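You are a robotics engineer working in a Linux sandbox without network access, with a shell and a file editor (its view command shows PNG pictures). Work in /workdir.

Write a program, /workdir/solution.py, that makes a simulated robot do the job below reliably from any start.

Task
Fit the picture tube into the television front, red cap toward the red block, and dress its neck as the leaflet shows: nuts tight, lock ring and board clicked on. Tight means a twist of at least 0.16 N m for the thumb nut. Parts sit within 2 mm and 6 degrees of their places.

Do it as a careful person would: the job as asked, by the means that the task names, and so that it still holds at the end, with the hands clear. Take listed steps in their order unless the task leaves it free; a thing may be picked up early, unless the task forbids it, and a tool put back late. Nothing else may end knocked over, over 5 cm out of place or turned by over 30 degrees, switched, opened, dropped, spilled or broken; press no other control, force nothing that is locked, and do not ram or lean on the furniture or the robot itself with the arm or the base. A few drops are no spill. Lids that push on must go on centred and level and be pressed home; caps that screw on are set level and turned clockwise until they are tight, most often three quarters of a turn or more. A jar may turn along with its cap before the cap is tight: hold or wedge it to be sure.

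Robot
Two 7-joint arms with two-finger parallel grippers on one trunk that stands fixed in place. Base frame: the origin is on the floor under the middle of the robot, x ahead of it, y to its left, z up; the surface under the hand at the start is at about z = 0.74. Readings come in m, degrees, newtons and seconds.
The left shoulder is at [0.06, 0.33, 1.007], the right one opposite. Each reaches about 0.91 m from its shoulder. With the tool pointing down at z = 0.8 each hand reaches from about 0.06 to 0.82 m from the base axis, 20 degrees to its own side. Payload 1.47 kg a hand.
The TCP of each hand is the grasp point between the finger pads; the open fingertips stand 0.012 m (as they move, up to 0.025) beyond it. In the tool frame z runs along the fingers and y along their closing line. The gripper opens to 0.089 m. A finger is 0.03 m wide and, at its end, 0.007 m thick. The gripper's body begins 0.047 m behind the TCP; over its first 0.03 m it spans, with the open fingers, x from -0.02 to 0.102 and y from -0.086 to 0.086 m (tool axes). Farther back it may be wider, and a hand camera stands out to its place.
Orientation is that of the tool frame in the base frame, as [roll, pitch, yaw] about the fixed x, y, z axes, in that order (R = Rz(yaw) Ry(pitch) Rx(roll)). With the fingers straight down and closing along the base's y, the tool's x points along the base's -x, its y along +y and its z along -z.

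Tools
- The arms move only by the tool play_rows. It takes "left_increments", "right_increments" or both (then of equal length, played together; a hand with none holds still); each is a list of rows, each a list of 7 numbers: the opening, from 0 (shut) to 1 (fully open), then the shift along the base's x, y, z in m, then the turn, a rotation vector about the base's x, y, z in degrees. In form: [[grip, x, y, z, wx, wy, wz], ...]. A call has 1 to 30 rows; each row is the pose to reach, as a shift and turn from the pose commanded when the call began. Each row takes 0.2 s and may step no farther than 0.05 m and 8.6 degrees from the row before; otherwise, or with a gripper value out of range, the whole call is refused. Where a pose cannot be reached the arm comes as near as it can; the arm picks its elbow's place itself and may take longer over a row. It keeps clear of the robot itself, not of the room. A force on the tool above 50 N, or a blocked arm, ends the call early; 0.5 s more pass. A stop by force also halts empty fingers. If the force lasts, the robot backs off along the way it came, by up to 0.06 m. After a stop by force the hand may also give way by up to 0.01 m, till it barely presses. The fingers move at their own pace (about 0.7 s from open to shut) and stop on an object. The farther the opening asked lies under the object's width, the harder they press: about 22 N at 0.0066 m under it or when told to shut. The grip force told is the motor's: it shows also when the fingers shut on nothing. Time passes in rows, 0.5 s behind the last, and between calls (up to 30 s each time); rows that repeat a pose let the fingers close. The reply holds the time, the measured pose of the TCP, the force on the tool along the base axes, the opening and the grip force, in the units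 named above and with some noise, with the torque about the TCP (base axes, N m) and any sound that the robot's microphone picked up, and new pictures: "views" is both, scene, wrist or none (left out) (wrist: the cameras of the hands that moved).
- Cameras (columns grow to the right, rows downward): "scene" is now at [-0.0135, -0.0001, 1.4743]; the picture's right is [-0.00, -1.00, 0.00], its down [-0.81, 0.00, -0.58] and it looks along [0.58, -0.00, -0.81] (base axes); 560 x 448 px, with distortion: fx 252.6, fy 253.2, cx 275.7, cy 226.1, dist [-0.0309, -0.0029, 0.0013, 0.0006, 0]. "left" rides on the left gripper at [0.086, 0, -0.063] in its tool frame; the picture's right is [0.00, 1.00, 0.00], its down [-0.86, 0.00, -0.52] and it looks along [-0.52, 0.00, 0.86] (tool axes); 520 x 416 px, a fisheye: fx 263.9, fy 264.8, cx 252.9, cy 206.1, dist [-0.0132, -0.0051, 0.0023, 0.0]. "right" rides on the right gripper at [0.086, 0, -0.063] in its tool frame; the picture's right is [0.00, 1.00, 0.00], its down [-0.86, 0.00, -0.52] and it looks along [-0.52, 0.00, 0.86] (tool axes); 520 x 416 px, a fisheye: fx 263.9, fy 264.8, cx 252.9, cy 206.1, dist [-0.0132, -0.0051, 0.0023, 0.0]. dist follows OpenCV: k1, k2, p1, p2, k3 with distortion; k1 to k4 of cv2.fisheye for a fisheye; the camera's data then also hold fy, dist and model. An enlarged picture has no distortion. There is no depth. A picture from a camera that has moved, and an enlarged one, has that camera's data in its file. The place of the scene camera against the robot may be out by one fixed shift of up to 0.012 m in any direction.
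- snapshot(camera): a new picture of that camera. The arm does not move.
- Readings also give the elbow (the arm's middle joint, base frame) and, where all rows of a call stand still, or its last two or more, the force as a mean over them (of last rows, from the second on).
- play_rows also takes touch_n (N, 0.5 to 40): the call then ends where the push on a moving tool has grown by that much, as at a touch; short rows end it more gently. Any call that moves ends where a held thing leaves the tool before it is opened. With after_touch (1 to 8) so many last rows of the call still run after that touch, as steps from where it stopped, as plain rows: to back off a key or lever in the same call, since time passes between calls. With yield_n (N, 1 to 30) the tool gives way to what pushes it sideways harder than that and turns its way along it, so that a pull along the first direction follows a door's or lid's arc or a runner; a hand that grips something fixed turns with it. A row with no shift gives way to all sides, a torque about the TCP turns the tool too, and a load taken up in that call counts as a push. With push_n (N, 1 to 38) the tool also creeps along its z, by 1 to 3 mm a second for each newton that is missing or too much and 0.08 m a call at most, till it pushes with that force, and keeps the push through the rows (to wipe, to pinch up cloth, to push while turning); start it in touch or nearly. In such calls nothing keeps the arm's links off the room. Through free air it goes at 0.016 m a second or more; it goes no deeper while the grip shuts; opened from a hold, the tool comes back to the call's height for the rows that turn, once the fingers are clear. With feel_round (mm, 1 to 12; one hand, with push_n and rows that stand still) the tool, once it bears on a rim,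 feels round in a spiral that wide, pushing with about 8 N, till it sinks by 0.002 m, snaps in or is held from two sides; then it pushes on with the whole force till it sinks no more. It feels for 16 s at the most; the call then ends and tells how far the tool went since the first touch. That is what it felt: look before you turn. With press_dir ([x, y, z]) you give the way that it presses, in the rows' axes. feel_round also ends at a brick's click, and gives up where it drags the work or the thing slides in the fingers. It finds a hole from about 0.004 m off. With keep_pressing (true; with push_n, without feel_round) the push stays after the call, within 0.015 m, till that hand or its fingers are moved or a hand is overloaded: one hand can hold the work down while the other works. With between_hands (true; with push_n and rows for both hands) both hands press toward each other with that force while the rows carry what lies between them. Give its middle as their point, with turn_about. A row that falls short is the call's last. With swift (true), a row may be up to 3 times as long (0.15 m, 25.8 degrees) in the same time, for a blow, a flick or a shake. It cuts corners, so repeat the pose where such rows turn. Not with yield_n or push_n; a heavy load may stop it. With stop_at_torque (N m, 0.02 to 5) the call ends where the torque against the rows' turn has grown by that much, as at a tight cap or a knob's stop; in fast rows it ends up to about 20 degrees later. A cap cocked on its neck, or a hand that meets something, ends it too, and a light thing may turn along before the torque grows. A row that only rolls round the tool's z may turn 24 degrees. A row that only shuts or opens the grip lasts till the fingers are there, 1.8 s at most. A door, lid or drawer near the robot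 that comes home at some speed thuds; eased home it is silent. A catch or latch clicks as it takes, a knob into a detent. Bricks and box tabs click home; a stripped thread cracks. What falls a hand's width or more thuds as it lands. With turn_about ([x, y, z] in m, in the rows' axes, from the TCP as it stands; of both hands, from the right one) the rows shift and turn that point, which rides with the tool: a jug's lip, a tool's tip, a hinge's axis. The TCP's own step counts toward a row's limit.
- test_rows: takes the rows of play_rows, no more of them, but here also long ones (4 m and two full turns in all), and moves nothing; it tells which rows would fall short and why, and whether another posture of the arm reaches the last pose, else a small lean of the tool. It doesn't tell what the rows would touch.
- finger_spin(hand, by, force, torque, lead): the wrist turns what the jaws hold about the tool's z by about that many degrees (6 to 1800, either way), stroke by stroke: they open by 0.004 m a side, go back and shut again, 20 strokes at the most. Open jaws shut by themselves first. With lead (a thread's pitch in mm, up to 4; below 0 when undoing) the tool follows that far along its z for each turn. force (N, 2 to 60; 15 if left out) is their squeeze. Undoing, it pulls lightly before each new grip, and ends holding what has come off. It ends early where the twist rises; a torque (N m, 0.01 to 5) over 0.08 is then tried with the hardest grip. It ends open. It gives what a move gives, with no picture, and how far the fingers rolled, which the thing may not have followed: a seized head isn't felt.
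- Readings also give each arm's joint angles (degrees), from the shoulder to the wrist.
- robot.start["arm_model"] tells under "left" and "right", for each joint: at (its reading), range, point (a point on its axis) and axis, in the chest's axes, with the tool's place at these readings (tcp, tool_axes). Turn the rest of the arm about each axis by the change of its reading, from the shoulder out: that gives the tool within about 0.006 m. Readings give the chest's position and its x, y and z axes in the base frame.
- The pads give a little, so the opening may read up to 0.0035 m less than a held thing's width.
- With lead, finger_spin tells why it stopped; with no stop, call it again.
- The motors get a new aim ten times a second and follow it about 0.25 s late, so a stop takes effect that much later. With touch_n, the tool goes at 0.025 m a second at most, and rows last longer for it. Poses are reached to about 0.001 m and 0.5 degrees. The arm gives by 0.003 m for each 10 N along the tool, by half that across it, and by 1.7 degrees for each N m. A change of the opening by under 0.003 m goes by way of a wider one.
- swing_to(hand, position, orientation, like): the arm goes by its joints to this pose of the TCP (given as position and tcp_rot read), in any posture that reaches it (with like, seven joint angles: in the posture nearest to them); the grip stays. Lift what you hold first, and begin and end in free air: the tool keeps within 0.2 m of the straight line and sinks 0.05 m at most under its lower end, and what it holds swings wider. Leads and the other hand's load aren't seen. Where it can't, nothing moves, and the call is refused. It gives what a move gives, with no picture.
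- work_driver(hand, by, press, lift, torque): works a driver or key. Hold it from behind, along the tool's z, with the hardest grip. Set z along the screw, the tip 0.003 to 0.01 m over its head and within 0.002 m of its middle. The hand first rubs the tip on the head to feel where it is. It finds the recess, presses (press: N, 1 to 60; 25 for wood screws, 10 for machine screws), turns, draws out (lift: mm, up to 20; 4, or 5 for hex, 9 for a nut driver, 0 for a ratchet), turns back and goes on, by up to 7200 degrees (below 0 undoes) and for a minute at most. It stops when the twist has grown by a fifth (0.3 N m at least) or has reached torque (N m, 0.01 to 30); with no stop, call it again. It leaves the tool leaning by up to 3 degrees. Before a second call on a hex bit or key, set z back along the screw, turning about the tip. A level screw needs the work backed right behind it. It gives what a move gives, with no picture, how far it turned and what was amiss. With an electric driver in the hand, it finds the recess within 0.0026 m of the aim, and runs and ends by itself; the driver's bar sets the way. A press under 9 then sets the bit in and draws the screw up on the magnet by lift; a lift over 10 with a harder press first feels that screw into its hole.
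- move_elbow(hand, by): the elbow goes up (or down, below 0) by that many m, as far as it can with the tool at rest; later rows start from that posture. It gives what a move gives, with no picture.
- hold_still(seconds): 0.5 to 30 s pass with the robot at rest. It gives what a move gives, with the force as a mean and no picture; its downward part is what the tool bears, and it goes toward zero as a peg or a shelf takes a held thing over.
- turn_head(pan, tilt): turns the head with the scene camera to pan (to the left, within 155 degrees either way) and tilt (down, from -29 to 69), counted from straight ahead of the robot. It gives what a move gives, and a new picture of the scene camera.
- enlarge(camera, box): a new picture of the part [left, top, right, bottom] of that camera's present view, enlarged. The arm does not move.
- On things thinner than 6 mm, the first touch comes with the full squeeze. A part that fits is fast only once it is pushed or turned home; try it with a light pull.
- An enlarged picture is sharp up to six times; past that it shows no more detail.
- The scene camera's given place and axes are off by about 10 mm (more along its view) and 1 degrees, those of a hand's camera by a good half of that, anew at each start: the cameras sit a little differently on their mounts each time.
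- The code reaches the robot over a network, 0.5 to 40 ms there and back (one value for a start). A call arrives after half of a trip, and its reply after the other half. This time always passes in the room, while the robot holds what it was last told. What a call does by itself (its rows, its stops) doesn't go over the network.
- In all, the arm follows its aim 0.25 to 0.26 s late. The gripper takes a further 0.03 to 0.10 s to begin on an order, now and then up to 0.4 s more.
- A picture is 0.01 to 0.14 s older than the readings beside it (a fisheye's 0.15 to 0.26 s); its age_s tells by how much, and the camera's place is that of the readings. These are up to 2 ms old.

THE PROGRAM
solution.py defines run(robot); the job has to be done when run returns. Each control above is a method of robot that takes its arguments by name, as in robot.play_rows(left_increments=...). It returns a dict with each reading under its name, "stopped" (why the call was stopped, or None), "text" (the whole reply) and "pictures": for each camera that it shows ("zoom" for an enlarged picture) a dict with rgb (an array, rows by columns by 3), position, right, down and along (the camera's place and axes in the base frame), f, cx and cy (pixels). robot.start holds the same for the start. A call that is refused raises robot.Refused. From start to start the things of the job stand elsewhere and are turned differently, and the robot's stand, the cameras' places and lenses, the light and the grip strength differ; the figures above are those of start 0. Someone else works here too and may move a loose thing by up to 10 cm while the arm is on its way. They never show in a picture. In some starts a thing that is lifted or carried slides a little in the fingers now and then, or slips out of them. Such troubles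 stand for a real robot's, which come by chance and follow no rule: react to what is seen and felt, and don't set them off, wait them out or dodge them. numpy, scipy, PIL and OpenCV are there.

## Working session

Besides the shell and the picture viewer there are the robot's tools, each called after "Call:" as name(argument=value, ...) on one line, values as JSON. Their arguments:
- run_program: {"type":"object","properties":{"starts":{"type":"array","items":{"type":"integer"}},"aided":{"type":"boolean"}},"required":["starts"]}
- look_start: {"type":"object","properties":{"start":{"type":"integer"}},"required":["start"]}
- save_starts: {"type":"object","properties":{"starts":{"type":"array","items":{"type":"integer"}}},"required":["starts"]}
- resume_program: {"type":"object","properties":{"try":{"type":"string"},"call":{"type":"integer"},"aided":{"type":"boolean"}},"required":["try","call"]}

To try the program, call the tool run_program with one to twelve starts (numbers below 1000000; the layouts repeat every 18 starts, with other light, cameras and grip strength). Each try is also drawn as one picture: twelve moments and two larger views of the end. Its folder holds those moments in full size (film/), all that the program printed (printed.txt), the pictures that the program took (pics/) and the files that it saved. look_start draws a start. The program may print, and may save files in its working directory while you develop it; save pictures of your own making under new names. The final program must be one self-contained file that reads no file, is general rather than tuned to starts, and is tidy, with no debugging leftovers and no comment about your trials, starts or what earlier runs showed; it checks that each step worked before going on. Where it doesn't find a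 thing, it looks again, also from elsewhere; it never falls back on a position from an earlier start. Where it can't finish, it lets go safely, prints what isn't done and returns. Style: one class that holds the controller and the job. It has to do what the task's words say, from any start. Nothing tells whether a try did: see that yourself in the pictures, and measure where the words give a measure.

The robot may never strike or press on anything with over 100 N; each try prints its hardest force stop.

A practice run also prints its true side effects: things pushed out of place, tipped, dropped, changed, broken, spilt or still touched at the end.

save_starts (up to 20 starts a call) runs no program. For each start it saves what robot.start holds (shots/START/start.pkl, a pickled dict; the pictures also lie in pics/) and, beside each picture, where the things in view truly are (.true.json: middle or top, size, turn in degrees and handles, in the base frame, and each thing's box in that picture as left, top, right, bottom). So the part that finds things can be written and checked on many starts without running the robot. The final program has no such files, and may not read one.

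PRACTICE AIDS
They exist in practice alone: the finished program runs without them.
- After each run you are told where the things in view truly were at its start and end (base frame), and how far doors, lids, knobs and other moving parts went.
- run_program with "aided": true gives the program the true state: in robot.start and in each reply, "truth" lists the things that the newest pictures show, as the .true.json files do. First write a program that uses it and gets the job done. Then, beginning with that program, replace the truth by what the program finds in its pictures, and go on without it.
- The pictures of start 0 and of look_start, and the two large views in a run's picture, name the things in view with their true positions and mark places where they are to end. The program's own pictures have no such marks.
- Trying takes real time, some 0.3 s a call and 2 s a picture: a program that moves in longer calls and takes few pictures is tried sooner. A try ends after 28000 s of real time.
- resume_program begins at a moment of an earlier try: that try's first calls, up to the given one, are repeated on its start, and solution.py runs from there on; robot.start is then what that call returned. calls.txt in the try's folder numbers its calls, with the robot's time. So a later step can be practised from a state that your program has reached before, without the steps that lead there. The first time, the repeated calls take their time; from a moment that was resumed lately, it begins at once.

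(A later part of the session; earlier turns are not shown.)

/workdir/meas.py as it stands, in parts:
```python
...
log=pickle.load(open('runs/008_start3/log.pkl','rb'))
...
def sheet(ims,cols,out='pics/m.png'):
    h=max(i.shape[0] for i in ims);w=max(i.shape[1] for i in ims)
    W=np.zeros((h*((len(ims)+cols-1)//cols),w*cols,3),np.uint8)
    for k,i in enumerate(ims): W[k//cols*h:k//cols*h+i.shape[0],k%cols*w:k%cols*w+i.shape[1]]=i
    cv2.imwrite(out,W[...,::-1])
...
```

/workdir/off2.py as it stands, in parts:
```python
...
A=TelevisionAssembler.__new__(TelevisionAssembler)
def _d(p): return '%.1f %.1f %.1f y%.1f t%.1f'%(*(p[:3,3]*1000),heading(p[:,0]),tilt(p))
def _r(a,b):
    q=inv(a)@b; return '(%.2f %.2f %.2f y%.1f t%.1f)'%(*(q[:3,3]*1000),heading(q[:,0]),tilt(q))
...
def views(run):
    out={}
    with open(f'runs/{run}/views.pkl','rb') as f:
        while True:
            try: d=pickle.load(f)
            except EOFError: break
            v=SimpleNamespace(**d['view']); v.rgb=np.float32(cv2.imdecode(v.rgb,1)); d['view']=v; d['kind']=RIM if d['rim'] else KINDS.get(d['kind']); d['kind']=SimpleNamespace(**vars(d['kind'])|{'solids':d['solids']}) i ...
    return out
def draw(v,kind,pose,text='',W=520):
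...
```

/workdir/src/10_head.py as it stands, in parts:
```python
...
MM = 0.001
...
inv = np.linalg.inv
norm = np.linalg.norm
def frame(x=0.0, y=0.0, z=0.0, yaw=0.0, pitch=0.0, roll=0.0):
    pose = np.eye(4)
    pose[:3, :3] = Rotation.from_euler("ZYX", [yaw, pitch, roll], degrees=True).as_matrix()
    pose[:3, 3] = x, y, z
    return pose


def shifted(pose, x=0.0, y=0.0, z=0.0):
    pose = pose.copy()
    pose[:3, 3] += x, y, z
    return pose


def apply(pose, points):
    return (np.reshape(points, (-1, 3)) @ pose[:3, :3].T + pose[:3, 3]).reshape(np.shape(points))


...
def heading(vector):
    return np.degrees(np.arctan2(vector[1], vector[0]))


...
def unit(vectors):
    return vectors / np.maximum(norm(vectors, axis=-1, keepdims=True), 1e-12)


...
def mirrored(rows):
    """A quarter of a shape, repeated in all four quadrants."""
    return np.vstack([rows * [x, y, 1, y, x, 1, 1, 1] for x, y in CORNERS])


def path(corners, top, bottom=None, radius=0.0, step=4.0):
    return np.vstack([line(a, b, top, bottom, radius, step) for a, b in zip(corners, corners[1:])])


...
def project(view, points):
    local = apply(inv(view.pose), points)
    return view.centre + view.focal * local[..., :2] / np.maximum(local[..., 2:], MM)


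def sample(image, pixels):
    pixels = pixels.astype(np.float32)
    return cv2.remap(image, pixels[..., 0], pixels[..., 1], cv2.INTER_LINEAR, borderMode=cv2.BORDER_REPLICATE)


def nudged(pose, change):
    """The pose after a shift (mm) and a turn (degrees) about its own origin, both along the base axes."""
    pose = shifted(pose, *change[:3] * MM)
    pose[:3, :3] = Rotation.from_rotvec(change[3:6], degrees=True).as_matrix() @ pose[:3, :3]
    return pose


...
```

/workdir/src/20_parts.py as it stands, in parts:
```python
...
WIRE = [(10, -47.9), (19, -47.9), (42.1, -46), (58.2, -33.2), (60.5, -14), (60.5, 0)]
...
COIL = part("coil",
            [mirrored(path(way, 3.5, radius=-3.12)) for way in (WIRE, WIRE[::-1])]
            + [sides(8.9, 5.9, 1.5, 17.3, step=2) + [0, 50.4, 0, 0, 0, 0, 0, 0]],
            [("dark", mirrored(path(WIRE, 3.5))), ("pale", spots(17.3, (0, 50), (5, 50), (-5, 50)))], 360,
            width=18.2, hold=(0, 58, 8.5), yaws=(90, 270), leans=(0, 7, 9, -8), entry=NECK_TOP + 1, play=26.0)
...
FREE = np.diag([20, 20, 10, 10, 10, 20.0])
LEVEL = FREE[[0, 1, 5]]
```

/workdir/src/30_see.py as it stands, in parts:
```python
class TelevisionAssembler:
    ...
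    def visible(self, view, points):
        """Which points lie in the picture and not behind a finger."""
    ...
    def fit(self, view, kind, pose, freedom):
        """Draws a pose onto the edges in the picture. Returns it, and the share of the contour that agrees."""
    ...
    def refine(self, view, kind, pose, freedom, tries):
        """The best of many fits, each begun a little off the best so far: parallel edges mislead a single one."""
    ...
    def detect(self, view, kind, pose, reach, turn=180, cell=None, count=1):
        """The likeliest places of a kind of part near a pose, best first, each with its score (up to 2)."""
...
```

```bash
cd /workdir; awk '$1>699 && $1<953' runs/020_start43/moves.txt | sed -e 's/stopped in row.*/STOP/' -e 's/ M \[[^]]*\]//' | cut -c1-170; grep "search tel\|calib" runs/020_start46/log.txt | cut -c1-150
```

```text
 699.5 left n16  at 465.9 15.3 982.7 y7.3 t0.2 err [0.8 0.1 0.9] F [-0.1, -0.6, -0.2] w 38.0 J7 44  
 706.0 left n22  at 301.9 471.4 1069.5 y0.1 t0.2 err [ 1.9  1.4 -0.5] F [0.8, -0.2, 0.0] w 37.4 J7 3  
 711.8 right n26  at 660.3 -311.3 811.5 y7.1 t6.9 err [ 0.6  0.3 -1.7] F [0.1, 0.1, -0.1] w 33.6 J7 -28  
 719.2 right n2  at 653.7 -305.8 812.3 y6.2 t5.9 err [ 0.2  0.7 -1.9] F [-0.6, 0.0, -0.3] w 33.6 J7 -27  
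 721.1 right n7 {'touch_n': 8.0} at 654.6 -305.5 791.3 y6.2 t5.9 err [ 1.1  1.  -1.9] F [0.3, -0.4, -0.6] w 33.6 J7 -28  
 724.2 right n13 {'touch_n': 4.0} at 652.9 -306.0 781.1 y5.6 t5.9 err [-0.6  0.5  0.7] F [0.8, 0.5, 0.7] w 33.6 J7 -27  
 725.7 right n3  at 652.9 -306.0 781.0 y5.7 t5.9 err [-0.6  0.5  0.6] F [0.4, -0.1, 0.4] w 18.0 J7 -27  
 728.2 right n10  at 652.9 -305.8 816.0 y5.7 t5.9 err [-0.6  0.7  0.6] F [0.2, 0.4, 0.3] w 0.0 J7 -26  
 729.3 right n1  at 653.0 -305.8 815.5 y5.7 t5.9 err [-0.5  0.7  0.1] F [1.1, -0.1, -0.4] w 34.2 J7 -26  
 730.8 right n5  at 653.1 -306.0 815.5 y5.7 t5.9 err [-0.4  0.5  0.1] F [0.1, 0.5, 0.4] w 34.2 J7 -26  
 736.0 right n23  at 652.3 -305.8 814.2 y5.6 t5.9 err [-1.2  0.7 -0. ] F [0.6, 0.8, 0.9] w 34.2 J7 -27  
 743.6 right n3  at 658.5 -303.1 800.6 y8.5 t12.2 err [-0.6 -0.4  0.4] F [0.3, 0.8, 0.1] w 34.2 J7 -25  
 745.5 right n7 {'touch_n': 8.0} at 658.8 -302.3 779.7 y8.5 t12.1 err [-0.3  0.4 -0.2] F [0.2, -0.4, -0.1] w 34.2 J7 -25  
 748.7 right n15 {'touch_n': 4.0} at 659.5 -302.4 770.8 y9.1 t11.8 err [0.4 0.3 3.7] F [0.4, 0.3, 0.8] w 34.2 J7 -26  STOP
 749.4 right n1  at 659.6 -303.5 771.1 y9.1 t11.8 err [ 0.1 -1.1  0.3] F [0.9, 0.3, 0.7] w 34.2 J7 -26  
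 751.1 right n6  at 659.9 -302.1 799.8 y9.1 t11.8 err [ 0.4  0.3 -0.4] F [0.1, -0.2, -0.3] w 34.2 J7 -25  
 756.7 right n25  at 658.9 -302.7 800.9 y8.6 t11.7 err [-0.2  0.   0.7] F [0.3, -0.5, 0.3] w 34.2 J7 -25  
 763.9 right n2  at 658.8 -305.2 801.2 y8.4 t13.2 err [-0.2 -0.2  1.1] F [0.5, -0.1, -0.8] w 34.2 J7 -24  
 765.6 right n6 {'touch_n': 8.0} at 659.8 -305.2 782.7 y8.3 t13.4 err [ 0.8 -0.2  1.1] F [0.4, -0.2, 0.4] w 34.2 J7 -25  
 769.0 right n15 {'touch_n': 4.0} at 657.7 -305.3 770.7 y8.4 t13.4 err [-1.3 -0.3  1.9] F [0.2, 0.9, 1.0] w 34.2 J7 -25  STOP
 770.3 right n3  at 657.9 -305.1 771.2 y8.3 t13.4 err [0.2 0.2 0.5] F [0.3, 0.3, 1.2] w 18.4 J7 -25  
 772.8 right n10  at 657.8 -305.3 803.7 y8.4 t13.4 err [ 0.1  0.  -0.1] F [-0.5, -0.6, -1.1] w 18.4 J7 -24  
 784.7 right n26  at 518.9 14.8 978.4 y1.4 t3.9 err [ 0.3  0.3 -0.7] F [-0.8, -0.2, -0.7] w 17.7 J7 17  
 793.0 right n2  at 519.6 14.3 979.4 y1.1 t4.9 err [ 0.5 -0.3 -0.2] F [-0.1, 0.3, -0.5] w 17.7 J7 17  
 794.7 right n6  at 518.8 14.2 972.7 y1.1 t4.9 err [-0.3 -0.4  0.1] F [0.1, -0.8, -1.6] w 17.7 J7 17  
 806.8 right n76 {'touch_n': 4.0} at 518.1 14.9 848.4 y0.6 t5.4 err [-1.   0.3 38.2] F [0.5, 0.5, -0.3] w 17.7 J7 13  STOP
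 813.3 right n30  at 517.8 15.3 979.5 y0.6 t5.3 err [-0.3  0.4 -0.1] F [0.0, -0.6, -1.0] w 17.7 J7 18  
 821.8 right n3  at 522.4 15.6 978.6 y-0.2 t8.6 err [ 0.3  0.3 -0.8] F [0.1, -0.6, -0.6] w 17.7 J7 18  
 823.5 right n6  at 521.5 15.4 971.7 y-0.2 t8.6 err [-0.6  0.1 -0.7] F [-0.3, -0.1, -0.2] w 17.7 J7 18  
 839.1 right n75 {'touch_n': 4.0} at 523.0 15.0 815.6 y-0.2 t8.5 err [ 0.9 -0.3  5.6] F [1.3, -0.7, -1.8] w 17.7 J7 12  STOP
 847.6 right n37  at 522.7 15.3 980.4 y-0.2 t8.5 err [-0.3  0.3  1. ] F [1.1, 0.5, -0.5] w 17.7 J7 18  
 855.5 right n2  at 522.7 15.3 980.3 y-0.2 t8.5 err [-0.2  1.2  0.9] F [0.1, 0.4, -0.6] w 17.7 J7 18  
 857.2 right n6  at 522.3 14.3 972.7 y-0.2 t8.6 err [-0.6  0.2  0.3] F [0.5, -0.3, -1.0] w 17.7 J7 18  
 873.6 right n76 {'touch_n': 4.0} at 523.8 14.4 813.7 y0.4 t9.1 err [0.9 0.3 3.7] F [0.7, -0.3, -0.3] w 17.7 J7 11  STOP
 874.5 right n1  at 523.8 14.4 813.7 y0.4 t9.1 err [0. 0. 0.] F [0.8, -0.6, -0.1] w 34.0 J7 11  
 878.4 right n17  at 522.5 13.0 971.8 y0.2 t8.9 err [-1.3 -1.4 -0.1] F [-0.2, -1.0, 0.3] w 34.0 J7 17  
 882.9 right n9  at 510.0 51.9 972.8 y40.1 t8.9 err [-0.4 -0.7  0.9] F [0.0, -0.2, -0.2] w 34.0 J7 -14  
 889.2 right n10  at 529.2 13.9 972.5 y0.1 t8.7 err [-0.4 -0.2  0.7] F [0.0, 0.3, -0.5] w 34.0 J7 17  
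 896.3 right n2  at 529.1 14.7 972.5 y0.1 t8.7 err [-0.5  0.1  0.7] F [0.2, 0.2, 0.8] w 34.0 J7 17  
 903.9 right n32 {'touch_n': 8.0} at 528.9 15.3 826.1 y0.1 t8.7 err [-0.7  0.7  0. ] F [-1.0, 0.6, 0.4] w 34.0 J7 12  
 907.4 right n15 {'touch_n': 4.0} at 529.5 14.4 813.1 y0.1 t9.3 err [-0.1 -0.2 -0.2] F [-0.1, -0.2, 0.4] w 34.0 J7 11  
 908.9 right n3  at 529.5 14.4 813.2 y0.1 t9.2 err [-0.1 -0.2 -0.1] F [-0.5, -0.7, 0.8] w 18.1 J7 11  
 916.3 right n32  at 530.1 12.9 980.4 y0.1 t9.2 err [ 0.5 -1.7  0.1] F [-0.4, -1.2, 0.2] w 18.1 J7 17  
 929.3 right n2  at 526.2 12.9 979.0 y-0.4 t10.0 err [-0.6 -1.2  0.2] F [0.8, 0.2, -0.3] w 18.1 J7 18  
 931.0 right n6  at 527.5 13.1 971.9 y-0.4 t10.0 err [ 0.7 -1.   0.1] F [0.5, 0.1, 0.4] w 18.1 J7 18  
 947.3 right n76 {'touch_n': 4.0} at 526.2 14.2 813.1 y-0.4 t10.5 err [-0.6  0.1  3.7] F [0.2, -0.7, 0.6] w 18.1 J7 12  STOP
 948.2 right n1  at 526.1 14.1 813.1 y-0.4 t10.0 err [-0.1 -0.1  0. ] F [0.1, 0.2, -0.1] w 34.0 J7 12  
 952.1 right n17  at 527.0 13.8 971.7 y-0.4 t10.0 err [ 0.8 -0.4  0.4] F [0.1, -1.1, -0.1] w 34.0 J7 18  
  15.0   search television front 1.55 607 58
  67.4 calib right [-0.02  9.92 -1.8   0.52 -0.19 -0.18] rms 0.41 in 0.99 614.9 65.2 746.8 y-89.8 t0.0
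 104.9 calib left [-1.81 -3.44 -6.65  0.01  0.06  0.09] rms 0.37 in 0.99 614.8 65.2 747.2 y-89.9 t0.0
```

```bash
cd /workdir; python off2.py 390 020_start43:35-39,41,43,45,48,49,50,52
```

```text
(no output)
```

View /workdir/pics/m.png

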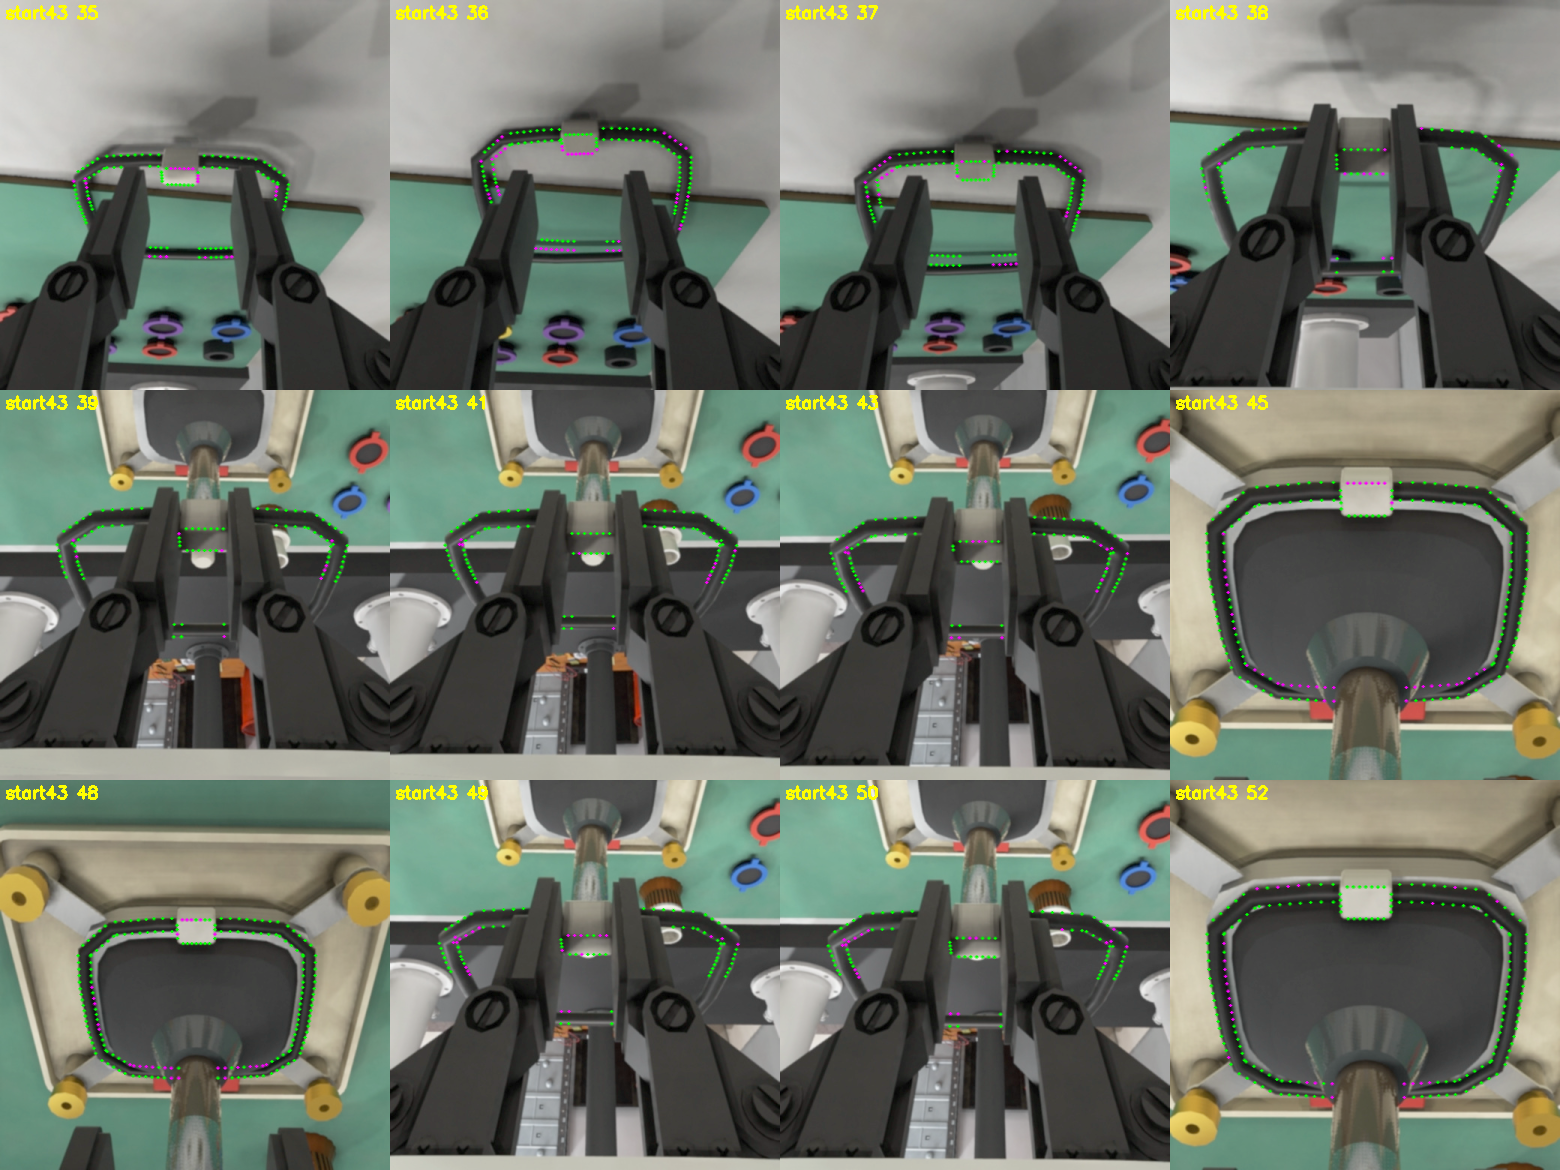

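```bash
cd /workdir; cat > t9.py <<'EOF'
from off2 import *
from off2 import _d,_r
V=views('020_start43'); ims=[]
for i in (35,36,37):
    d=V[i]; rng=np.random.default_rng(1); R=[]
    t=time.time()
    for k in range(500):
        st=nudged(d.pose,rng.normal(size=6)*[2,2,4,3,3,1.5]); R.append(A.fit(d.view,COIL,st,FREE))
    R.sort(key=lambda r:-r[1])
    b=A.refine(d.view,COIL,R[0][0],FREE,100)
    print(i,'%.1fs'%(time.time()-t),'old',_d(d.pose),[('%.2f'%s,_d(p)) for p,s in R[:3]+[b]], 'clip z %.1f far z %.1f'%tuple(apply(b[0],np.array([[0,.05,0],[0,-.05,0]]))[:,2]*1000))
    ims.append(draw(d.view,COIL,b[0],str(i),780))
sheet(ims,2)
EOF
python t9.py
```

```text
35 30.8s old 593.5 -312.6 746.6 y-84.1 t1.2 [('0.82', '593.2 -312.9 746.0 y-83.4 t1.4'), ('0.81', '593.1 -312.9 746.0 y-83.7 t1.4'), ('0.80', '593.1 -312.9 745.9 y-83.7 t1.4'), ('0.74', '593.5 -312.5 746.7 y-84.2 t1.3')] clip z 747.7 far z 745.6
36 33.7s old 596.7 -314.3 739.0 y-80.6 t5.3 [('0.74', '601.0 -311.4 747.1 y-83.1 t6.6'), ('0.73', '595.8 -314.5 739.9 y-81.5 t7.4'), ('0.73', '595.7 -314.5 739.9 y-81.5 t7.5'), ('0.80', '600.6 -311.3 748.0 y-83.3 t8.7')] clip z 740.5 far z 755.5
37 38.4s old 595.6 -315.3 740.8 y-81.2 t6.6 [('0.81', '595.6 -315.3 740.8 y-81.2 t6.5'), ('0.79', '595.6 -315.3 740.8 y-81.2 t6.5'), ('0.79', '595.6 -315.3 740.7 y-81.2 t6.5'), ('0.79', '595.7 -315.3 740.8 y-81.2 t6.5')] clip z 735.2 far z 746.3
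```

View /workdir/pics/m.png

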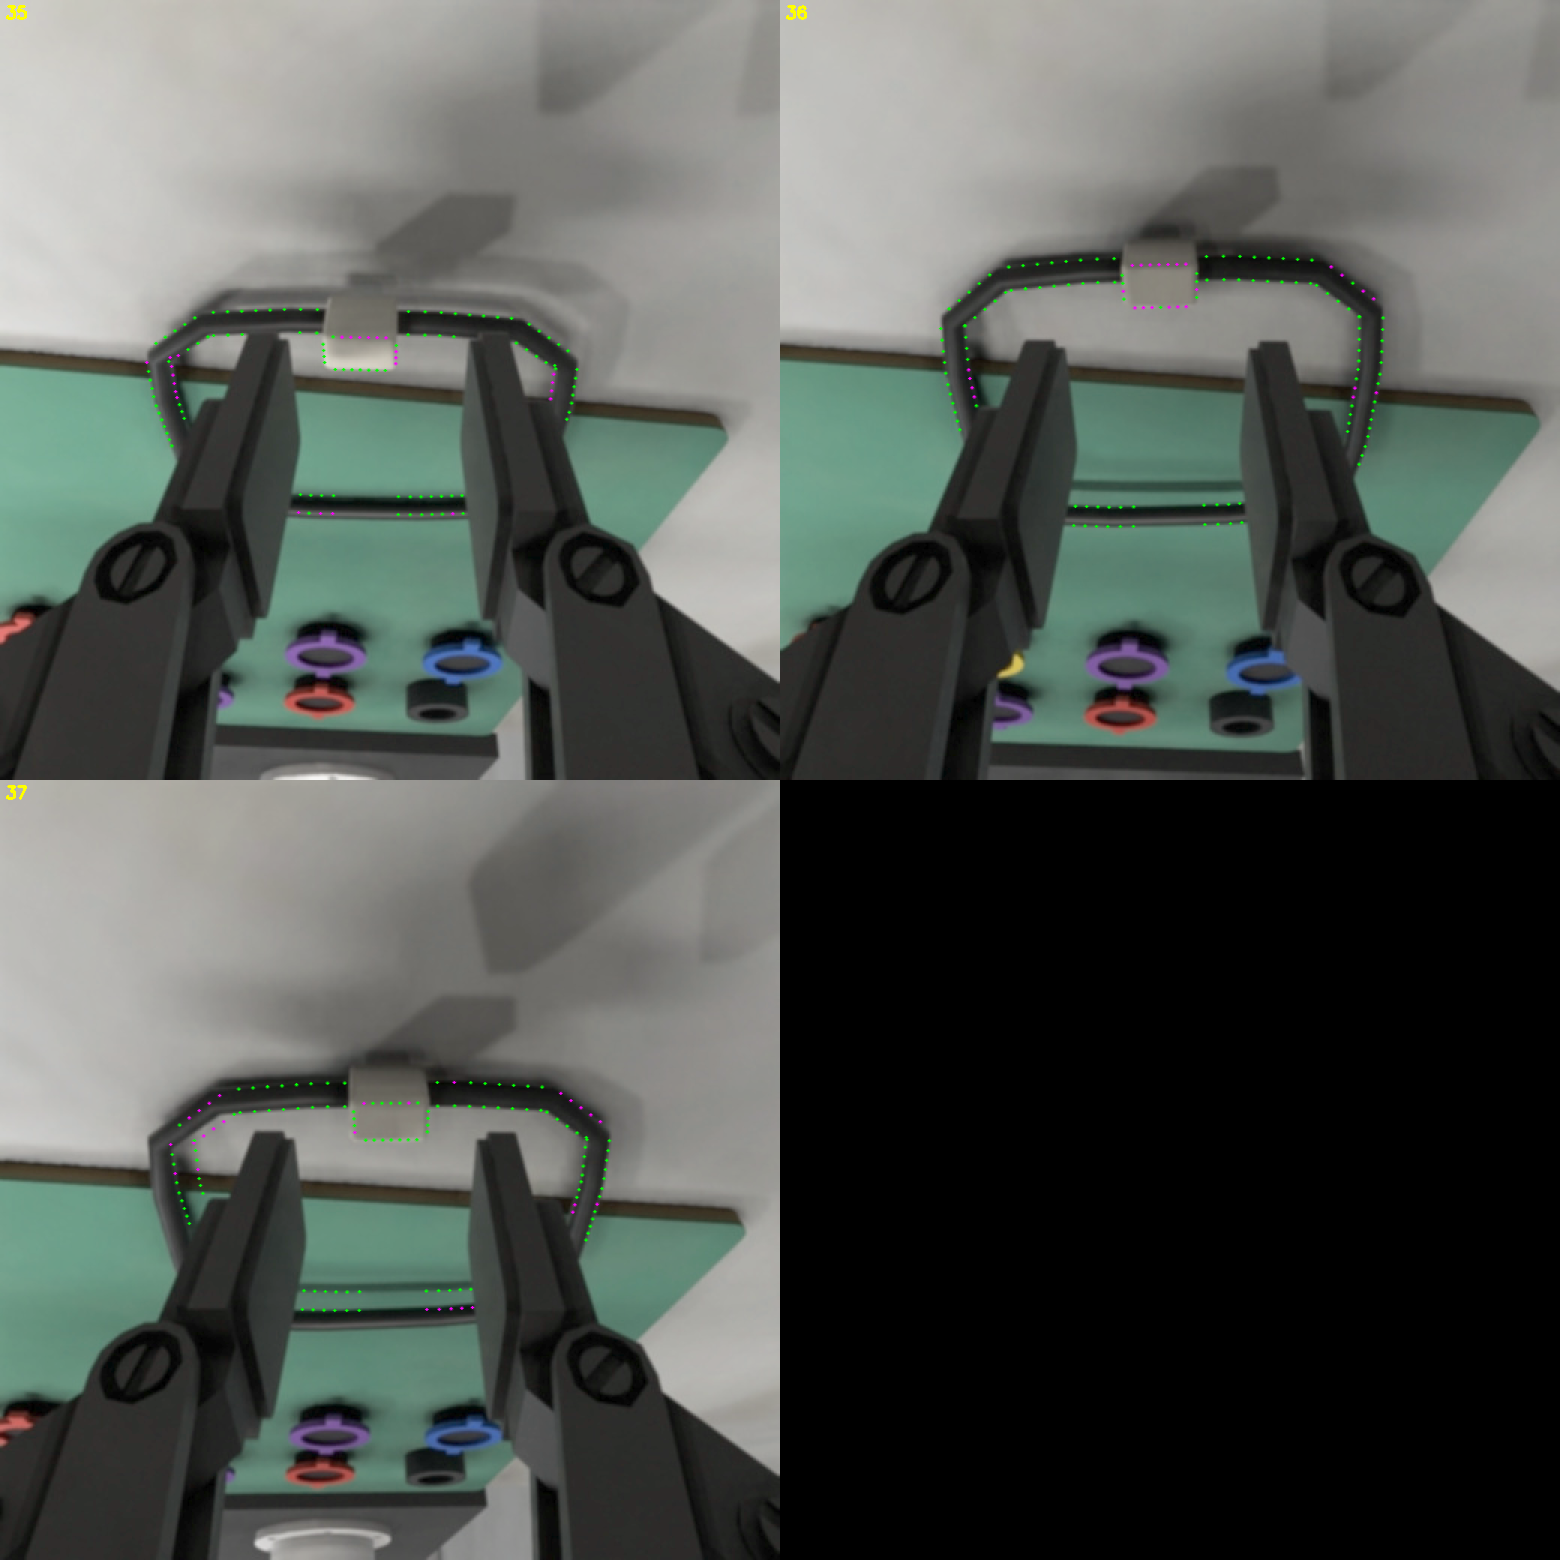

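```bash
cd /workdir; cat > t10.py <<'EOF'
from off2 import *
from off2 import _d,_r
import types
def trace_wire(self, view, pose):
    wire = mirrored(path([(0, -47.9), *WIRE[1:]], 3.5))
    wire = wire[(wire[:, 1] < 0) | (np.abs(wire[:, 0]) > 13)]
    eye = apply(inv(pose), view.pose[:3, 3]) / MM
    across = unit(np.cross(wire[:, 3:6], eye - wire[:, :3]))
    points = (wire[:, :3] + np.array([-1.8, 1.8, -4.6, 4.6])[:, None, None] * across) * MM
    points = points[:, self.visible(view, apply(pose, points)).all(0)]
    grey = np.log(view.rgb.mean(-1) + 15)
    pixel = norm(eye) / view.focal
    rng = np.random.default_rng(0)
    sight = unit(view.pose[:3, 3] - pose[:3, 3])
    changes = rng.normal(size=(2500, 6)) * [2.5, 2.5, 2.5, 4.5, 4.5, 2] + rng.normal(size=(2500, 1)) * np.r_[5 * sight, 0, 0, 0]
    for blur in BL:
        image = cv2.GaussianBlur(grey, (0, 0), blur / pixel)
        turns = Rotation.from_rotvec(changes[:, 3:], degrees=True).as_matrix() @ pose[:3, :3]
        placed = points.reshape(-1, 3) @ turns.transpose(0, 2, 1) + (pose[:3, 3] + changes[:, :3] * MM)[:, None]
        tones = sample(image, project(view, placed)).reshape(len(changes), 4, -1)
        score = np.clip(tones[:, 2:] - tones[:, :2].max(1, keepdims=True), -0.2, 0.6).mean((1, 2)) - DK*np.clip(tones[:, :2].mean(1),DL,9).mean(1)
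        best = changes[np.argsort(-score)[:60]]
        changes = np.vstack([best, best[rng.integers(60, size=900)] + rng.multivariate_normal(np.zeros(6), np.cov(best.T) * 0.4, 900)])
    return nudged(pose, best[0]), score.max()
BL=(1.5,1.2,1.0,0.8,0.6,0.5,0.4,0.4,0.4,0.4); DK=0.3; DL=np.log(75)
if __name__=='__main__':
  ims=[]
  for run in ('020_start43','018_start31','018_start21','018_start22','017_start3'):
    V=views(run)
    for i,d in V.items():
      if d.kind is None or d.kind.name!='coil' or (run=='018_start31' and i>46): continue
      exp=d.held or d.guess[2,3]>0.77; t=time.time()
      pose,sc=A.detect(d.view,COIL,d.guess,*((9,15) if exp else (28,180)))[0]
      if exp and d.held: pose=d.guess
      w,s=trace_wire(A,d.view,pose); f,sh=A.fit(d.view,COIL,w,FREE)
      print(run[4:],i,'H' if d.held else ' ','wire',_r(d.guess,w),'%.2f'%s,'fit',_r(w,f),'%.2f'%sh,'@',_d(f),'%.1fs'%(time.time()-t))
      ims.append(draw(d.view,COIL,f,f'{run[9:]} {i}',390))
  pickle.dump(ims,open('/tmp/ims.pkl','wb')); sheet(ims[:16],4)
EOF
python t10.py
```

```text
start43 35   wire (-6.19 -7.30 -3.04 y-1.1 t0.4) -0.78 fit (-0.70 1.85 2.18 y0.3 t1.7) 0.75 @ 593.0 -313.1 745.9 y-83.6 t1.4 1.7s
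start43 36   wire (0.68 5.47 -2.37 y0.6 t11.6) -0.82 fit (-0.06 0.42 0.39 y0.6 t2.5) 0.69 @ 599.5 -312.6 744.7 y-82.7 t12.6 1.3s
start43 37   wire (-0.48 1.96 6.19 y-3.7 t7.1) -0.77 fit (0.15 1.28 1.53 y-0.4 t1.2) 0.62 @ 600.6 -313.2 746.2 y-85.1 t11.3 2.2s
start43 38 H wire (-1.77 2.50 7.76 y-0.4 t4.0) -0.79 fit (-0.41 1.38 0.97 y-1.0 t0.7) 0.83 @ 600.0 -312.5 781.3 y-82.9 t10.7 0.7s
start43 39 H wire (1.31 -1.71 -3.53 y1.9 t2.3) -0.93 fit (-0.01 1.93 0.57 y-0.0 t0.8) 0.82 @ 465.7 13.5 943.2 y-88.6 t2.7 0.8s
start43 41 H wire (0.99 -1.33 -5.55 y1.3 t4.4) -0.98 fit (-0.03 2.16 0.70 y0.6 t0.9) 0.76 @ 464.5 14.1 942.2 y-88.8 t4.9 0.5s
start43 43 H wire (2.89 -14.26 -7.43 y3.1 t9.2) -1.01 fit (0.54 -0.98 -0.05 y3.1 t1.3) 0.32 @ 452.3 12.3 939.9 y-84.4 t8.1 0.7s
start43 45   wire (0.37 1.95 -1.79 y1.0 t2.3) -0.82 fit (-0.55 0.84 2.24 y-0.2 t2.0) 0.81 @ 467.9 14.5 781.2 y-89.8 t0.4 1.2s
start43 47   wire (-0.08 2.53 0.40 y1.3 t1.1) -0.86 fit (0.16 0.19 0.15 y-0.5 t0.9) 0.82 @ 467.9 14.0 781.3 y-89.8 t0.2 1.1s
start43 48   wire (-0.49 -1.74 -3.01 y1.0 t2.9) -0.83 fit (0.02 1.57 3.28 y-1.0 t2.6) 0.82 @ 467.8 14.3 781.0 y-89.8 t0.3 1.2s
start43 49 H wire (0.23 -12.64 -7.46 y3.4 t5.3) -0.99 fit (-0.42 1.33 0.86 y-1.7 t1.1) 0.45 @ 457.0 13.1 941.5 y-88.2 t4.9 0.6s
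start43 50 H wire (-0.07 -13.58 -6.87 y3.1 t5.0) -0.99 fit (-0.16 1.37 0.93 y-1.4 t1.0) 0.47 @ 456.9 13.2 941.5 y-88.4 t4.9 0.6s
start43 52   wire (0.20 -3.09 -3.39 y0.5 t3.3) -0.87 fit (-0.23 2.33 3.53 y-0.3 t1.5) 0.63 @ 464.7 14.4 780.8 y-90.3 t1.9 1.2s
start31 39   wire (-3.82 -33.12 -9.33 y-4.0 t5.4) -0.83 fit (1.32 2.48 2.75 y3.6 t1.2) 0.56 @ 613.5 -236.6 739.9 y-158.7 t5.0 1.6s
start31 40 H wire (0.78 -3.74 -2.33 y-0.9 t2.2) -0.85 fit (0.11 -0.46 0.57 y0.2 t0.6) 0.80 @ 476.8 168.2 946.2 y-118.0 t2.8 0.8s
start31 42 H wire (1.29 -4.24 -2.49 y-1.3 t2.6) -0.84 fit (0.45 -0.17 0.56 y2.4 t1.5) 0.80 @ 472.8 169.6 945.0 y-116.2 t2.7 0.8s
start31 44 H wire (1.31 -4.17 -2.61 y-1.3 t2.4) -0.84 fit (0.48 -0.19 0.52 y2.4 t1.5) 0.80 @ 472.7 168.0 943.7 y-116.3 t2.5 0.6s
start31 46 H wire (1.24 -4.10 -2.85 y-1.7 t2.2) -0.84 fit (0.47 -0.25 0.49 y2.6 t1.6) 0.78 @ 472.1 168.0 944.5 y-116.1 t2.3 0.7s
start21 33   wire (8.95 20.29 -1.21 y5.1 t3.9) -0.81 fit (0.29 -0.14 0.66 y-0.9 t1.0) 0.74 @ 569.6 -400.7 746.5 y65.4 t3.9 2.2s
start21 34   wire (1.18 0.93 -1.98 y-0.7 t0.3) -0.75 fit (-0.00 -0.53 -0.10 y0.8 t2.0) 0.62 @ 281.7 17.4 744.7 y-180.0 t1.7 1.3s
start21 35 H wire (2.83 7.16 6.91 y2.5 t6.4) -1.10 fit (-0.71 -1.03 -0.72 y0.2 t1.4) 0.44 @ 471.3 12.4 952.5 y-90.5 t5.2 0.5s
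start21 36   wire (-0.01 0.49 -1.95 y0.5 t1.4) -0.76 fit (-0.12 1.22 0.94 y-0.9 t1.6) 0.74 @ 534.9 194.3 745.8 y-0.6 t0.8 1.5s
start21 37 H wire (0.38 3.12 -1.20 y0.7 t0.3) -1.08 fit (0.23 -0.26 1.38 y-0.8 t1.0) 0.58 @ 466.8 13.6 946.6 y-92.5 t0.8 0.8s
start21 39 H wire (2.30 -6.53 -0.87 y-0.5 t5.2) -1.11 fit (-1.93 -0.89 0.53 y0.4 t2.5) 0.73 @ 456.6 15.1 946.5 y-93.1 t3.4 0.7s
start21 41 H wire (-1.23 2.68 -1.27 y3.0 t1.2) -1.09 fit (0.76 0.19 0.97 y-0.6 t0.4) 0.38 @ 467.2 13.8 946.3 y-90.1 t1.0 0.9s
start21 42   wire (-0.84 -0.04 -1.86 y-0.0 t1.2) -0.76 fit (-0.24 1.33 0.91 y-0.5 t1.3) 0.74 @ 532.8 193.5 745.8 y-0.2 t0.8 1.5s
start21 43 H wire (-0.27 4.85 -0.74 y3.5 t0.9) -1.08 fit (0.29 -1.54 0.86 y-1.4 t1.1) 0.47 @ 465.4 15.0 946.4 y-90.5 t1.1 0.6s
start21 45   wire (-0.76 -1.34 -1.68 y-0.0 t2.6) -0.88 fit (0.61 1.05 1.46 y0.2 t1.2) 0.67 @ 462.9 15.1 780.6 y-92.5 t1.4 1.0s
start22 35   wire (-5.59 -1.91 0.61 y-0.4 t0.8) -0.86 fit (-0.31 -0.45 -0.16 y-0.2 t0.7) 0.89 @ 611.3 -196.4 747.3 y-123.1 t0.0 1.4s
start22 36   wire (0.39 -0.54 -2.64 y-0.5 t1.5) -0.82 fit (-0.11 1.46 0.72 y0.9 t1.1) 0.62 @ 341.5 141.3 744.9 y-134.7 t0.6 1.4s
start22 37 H wire (1.41 -8.66 -1.30 y-2.0 t6.7) -1.03 fit (-1.26 -1.25 0.07 y1.9 t1.0) 0.45 @ 503.6 170.9 946.2 y-91.4 t5.5 0.9s
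start22 38   wire (-0.20 -1.89 -2.43 y-1.4 t0.8) -0.79 fit (0.60 1.11 0.88 y1.8 t1.3) 0.64 @ 566.4 340.7 745.3 y0.5 t1.0 1.4s
start22 39 H wire (-0.24 -13.64 -7.30 y4.6 t4.8) -1.04 fit (0.27 2.72 1.60 y-0.6 t0.3) 0.42 @ 502.6 171.1 940.9 y-87.0 t4.8 0.7s
start22 41   wire (-0.02 -1.23 -3.03 y0.6 t3.1) -0.83 fit (-0.37 1.33 3.26 y-0.6 t2.8) 0.90 @ 514.2 171.0 781.0 y-91.4 t0.3 1.1s
start3 43   wire (16.51 7.32 -4.97 y0.2 t4.2) -0.82 fit (2.02 0.74 1.35 y0.9 t4.9) 0.58 @ 569.7 -401.2 744.3 y66.1 t1.3 1.8s
start3 44   wire (0.19 0.87 -1.80 y-0.6 t1.9) -0.85 fit (0.59 0.13 0.22 y1.1 t1.7) 0.59 @ 305.8 138.2 746.2 y-179.7 t0.2 1.4s
start3 45 H wire (-0.65 -9.94 -6.40 y-1.2 t2.1) -1.07 fit (0.11 -0.79 0.29 y0.9 t1.1) 0.38 @ 455.7 16.4 941.9 y-90.9 t2.8 0.6s
start3 47   wire (0.12 0.36 0.09 y0.2 t1.7) -0.83 fit (-0.13 -0.34 0.28 y-0.0 t1.4) 0.74 @ 466.3 14.6 782.2 y-90.1 t0.3 1.2s
```

```bash
cd /workdir; cat > t11.py <<'EOF'
from off2 import *
from off2 import _d,_r
S=[('020_start43',(35,36,37,48)),('018_start31',(39,)),('018_start21',(33,34,36)),('018_start22',(35,36,38)),('017_start3',(43,44))]
for run,ids in S:
  V=views(run)
  for i in ids:
    d=V[i]; pose,sc=A.detect(d.view,COIL,shifted(frame(*d.guess[:2,3],0.7468 if i!=48 else 0.781,heading(d.guess[:,0]))),28,180)[0]
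    print(run[4:],i,_d(pose))
    for b in (False,True):
      COIL.bright=b
      for reaches in ((1.85,1.5,1.0,0.6,0.4),(4,3,2,1.0,0.5)):
        COIL.reaches=reaches; t=time.time()
        k,ks=A.refine(d.view,COIL,pose,LEVEL,12); f,fs=A.refine(d.view,COIL,k,FREE,40)
        print('    pol',int(b),'r',reaches[0],'%.2f %.2f'%(ks,fs),_d(f),'%.1fs'%(time.time()-t))
EOF
python t11.py
```

```text
start43 35 593.1 -314.4 746.8 y-82.8 t0.0
    pol 0 r 1.85 0.66 0.75 593.6 -312.5 746.7 y-84.2 t1.3 4.2s
    pol 0 r 4 0.66 0.78 593.5 -312.6 747.0 y-84.1 t0.8 4.1s
    pol 1 r 1.85 0.61 0.76 593.7 -312.4 746.7 y-84.3 t1.3 3.9s
    pol 1 r 4 0.61 0.79 593.7 -312.4 746.7 y-84.3 t1.3 3.9s
start43 36 607.2 -311.1 746.8 y-84.1 t0.0
    pol 0 r 1.85 0.45 0.79 598.5 -310.5 746.0 y-83.5 t9.9 4.6s
    pol 0 r 4 0.49 0.82 600.6 -311.3 748.0 y-83.3 t8.7 4.1s
    pol 1 r 1.85 0.43 0.83 600.6 -311.3 748.0 y-83.2 t8.6 3.8s
    pol 1 r 4 0.40 0.83 600.6 -311.3 748.0 y-83.2 t8.6 4.2s
start43 37 607.2 -309.8 746.8 y-87.8 t0.0
    pol 0 r 1.85 0.42 0.58 602.8 -310.5 745.6 y-84.4 t4.9 5.0s
    pol 0 r 4 0.49 0.75 600.6 -311.6 748.0 y-83.3 t8.8 4.7s
    pol 1 r 1.85 0.34 0.63 597.1 -310.0 743.2 y-84.7 t7.2 4.4s
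    pol 1 r 4 0.35 0.51 597.9 -314.1 740.3 y-81.2 t4.6 4.1s
start43 48 467.8 13.8 781.0 y-89.7 t0.0
    pol 0 r 1.85 0.83 0.82 467.8 14.3 781.0 y-89.8 t0.3 4.2s
    pol 0 r 4 0.83 0.82 467.8 14.3 781.0 y-89.8 t0.3 4.2s
    pol 1 r 1.85 0.82 0.81 467.8 14.3 781.0 y-89.7 t0.3 4.2s
    pol 1 r 4 0.81 0.81 467.8 14.3 781.0 y-89.8 t0.3 4.4s
start31 39 618.1 -246.8 746.8 y-162.0 t0.0
    pol 0 r 1.85 0.48 0.85 613.8 -242.4 745.5 y-157.9 t4.3 3.6s
    pol 0 r 4 0.44 0.88 613.8 -242.5 745.6 y-157.9 t4.3 3.6s
    pol 1 r 1.85 0.45 0.82 613.8 -242.4 745.5 y-157.8 t4.3 3.7s
    pol 1 r 4 0.45 0.82 613.8 -242.4 745.5 y-157.9 t4.2 3.5s
start21 33 569.9 -402.0 746.8 y64.8 t0.0
    pol 0 r 1.85 0.79 0.80 569.2 -401.2 747.1 y65.0 t0.3 4.0s
    pol 0 r 4 0.78 0.80 569.2 -401.2 747.2 y65.0 t0.3 4.0s
    pol 1 r 1.85 0.79 0.81 569.2 -401.2 747.2 y65.0 t0.3 4.7s
    pol 1 r 4 0.78 0.80 569.2 -401.2 747.1 y65.0 t0.3 4.1s
start21 34 282.9 17.8 746.8 y180.0 t0.0
    pol 0 r 1.85 0.93 0.89 281.9 17.1 747.0 y-179.6 t0.0 3.1s
    pol 0 r 4 0.93 0.89 281.9 16.8 746.5 y-179.5 t0.9 3.3s
    pol 1 r 1.85 0.91 0.91 282.0 16.9 747.1 y-179.6 t0.1 3.5s
    pol 1 r 4 0.91 0.91 282.0 16.9 747.1 y-179.6 t0.1 4.0s
start21 36 535.0 192.6 746.8 y-0.2 t0.0
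    pol 0 r 1.85 0.77 0.91 535.4 192.7 747.4 y-0.2 t0.3 3.4s
    pol 0 r 4 0.75 0.83 534.8 192.1 745.8 y-0.7 t1.1 1.0s
    pol 1 r 1.85 0.77 0.89 535.4 192.7 747.4 y-0.2 t0.3 3.5s
    pol 1 r 4 0.77 0.85 534.8 192.1 745.8 y-0.7 t1.1 3.9s
start22 35 610.7 -196.5 746.8 y-122.4 t0.0
    pol 0 r 1.85 0.89 0.89 611.3 -196.4 747.3 y-123.1 t0.0 3.7s
    pol 0 r 4 0.89 0.88 611.3 -196.4 747.3 y-123.1 t0.1 3.6s
    pol 1 r 1.85 0.89 0.88 611.3 -196.4 747.3 y-123.1 t0.1 4.2s
    pol 1 r 4 0.89 0.88 611.3 -196.4 747.3 y-123.1 t0.0 3.7s
start22 36 345.0 134.4 746.8 y-127.9 t0.0
    pol 0 r 1.85 0.39 0.77 341.5 142.4 747.2 y-135.3 t0.3 3.7s
    pol 0 r 4 0.29 0.77 341.5 142.4 747.2 y-135.3 t0.3 4.2s
    pol 1 r 1.85 0.52 0.74 341.5 142.4 747.2 y-135.3 t0.3 3.5s
    pol 1 r 4 0.70 0.74 341.5 142.4 747.2 y-135.3 t0.3 3.5s
start22 38 566.0 338.8 746.8 y-0.1 t0.0
    pol 0 r 1.85 0.74 0.82 566.5 338.8 745.3 y0.4 t1.3 3.9s
    pol 0 r 4 0.74 0.73 566.0 340.1 746.6 y-0.1 t1.2 4.3s
    pol 1 r 1.85 0.67 0.81 566.5 338.8 745.4 y0.3 t1.3 3.1s
    pol 1 r 4 0.68 0.74 566.0 340.2 746.7 y-0.1 t1.1 2.4s
start3 43 569.9 -400.3 746.8 y64.8 t0.0
    pol 0 r 1.85 0.67 0.86 569.7 -400.2 747.7 y66.3 t0.3 3.8s
    pol 0 r 4 0.67 0.86 569.7 -400.2 747.7 y66.3 t0.3 3.7s
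    pol 1 r 1.85 0.67 0.85 569.7 -400.2 747.7 y66.3 t0.2 3.6s
    pol 1 r 4 0.68 0.85 569.7 -400.2 747.7 y66.3 t0.3 3.6s
start3 44 306.6 139.2 746.8 y179.8 t0.0
    pol 0 r 1.85 0.69 0.91 307.1 138.0 747.6 y179.2 t1.6 3.4s
    pol 0 r 4 0.63 0.89 307.2 138.5 748.5 y179.1 t0.1 3.5s
    pol 1 r 1.85 0.69 0.91 307.2 138.3 748.6 y179.1 t0.1 2.4s
    pol 1 r 4 0.61 0.92 307.2 138.4 748.6 y179.1 t0.1 0.6s
```

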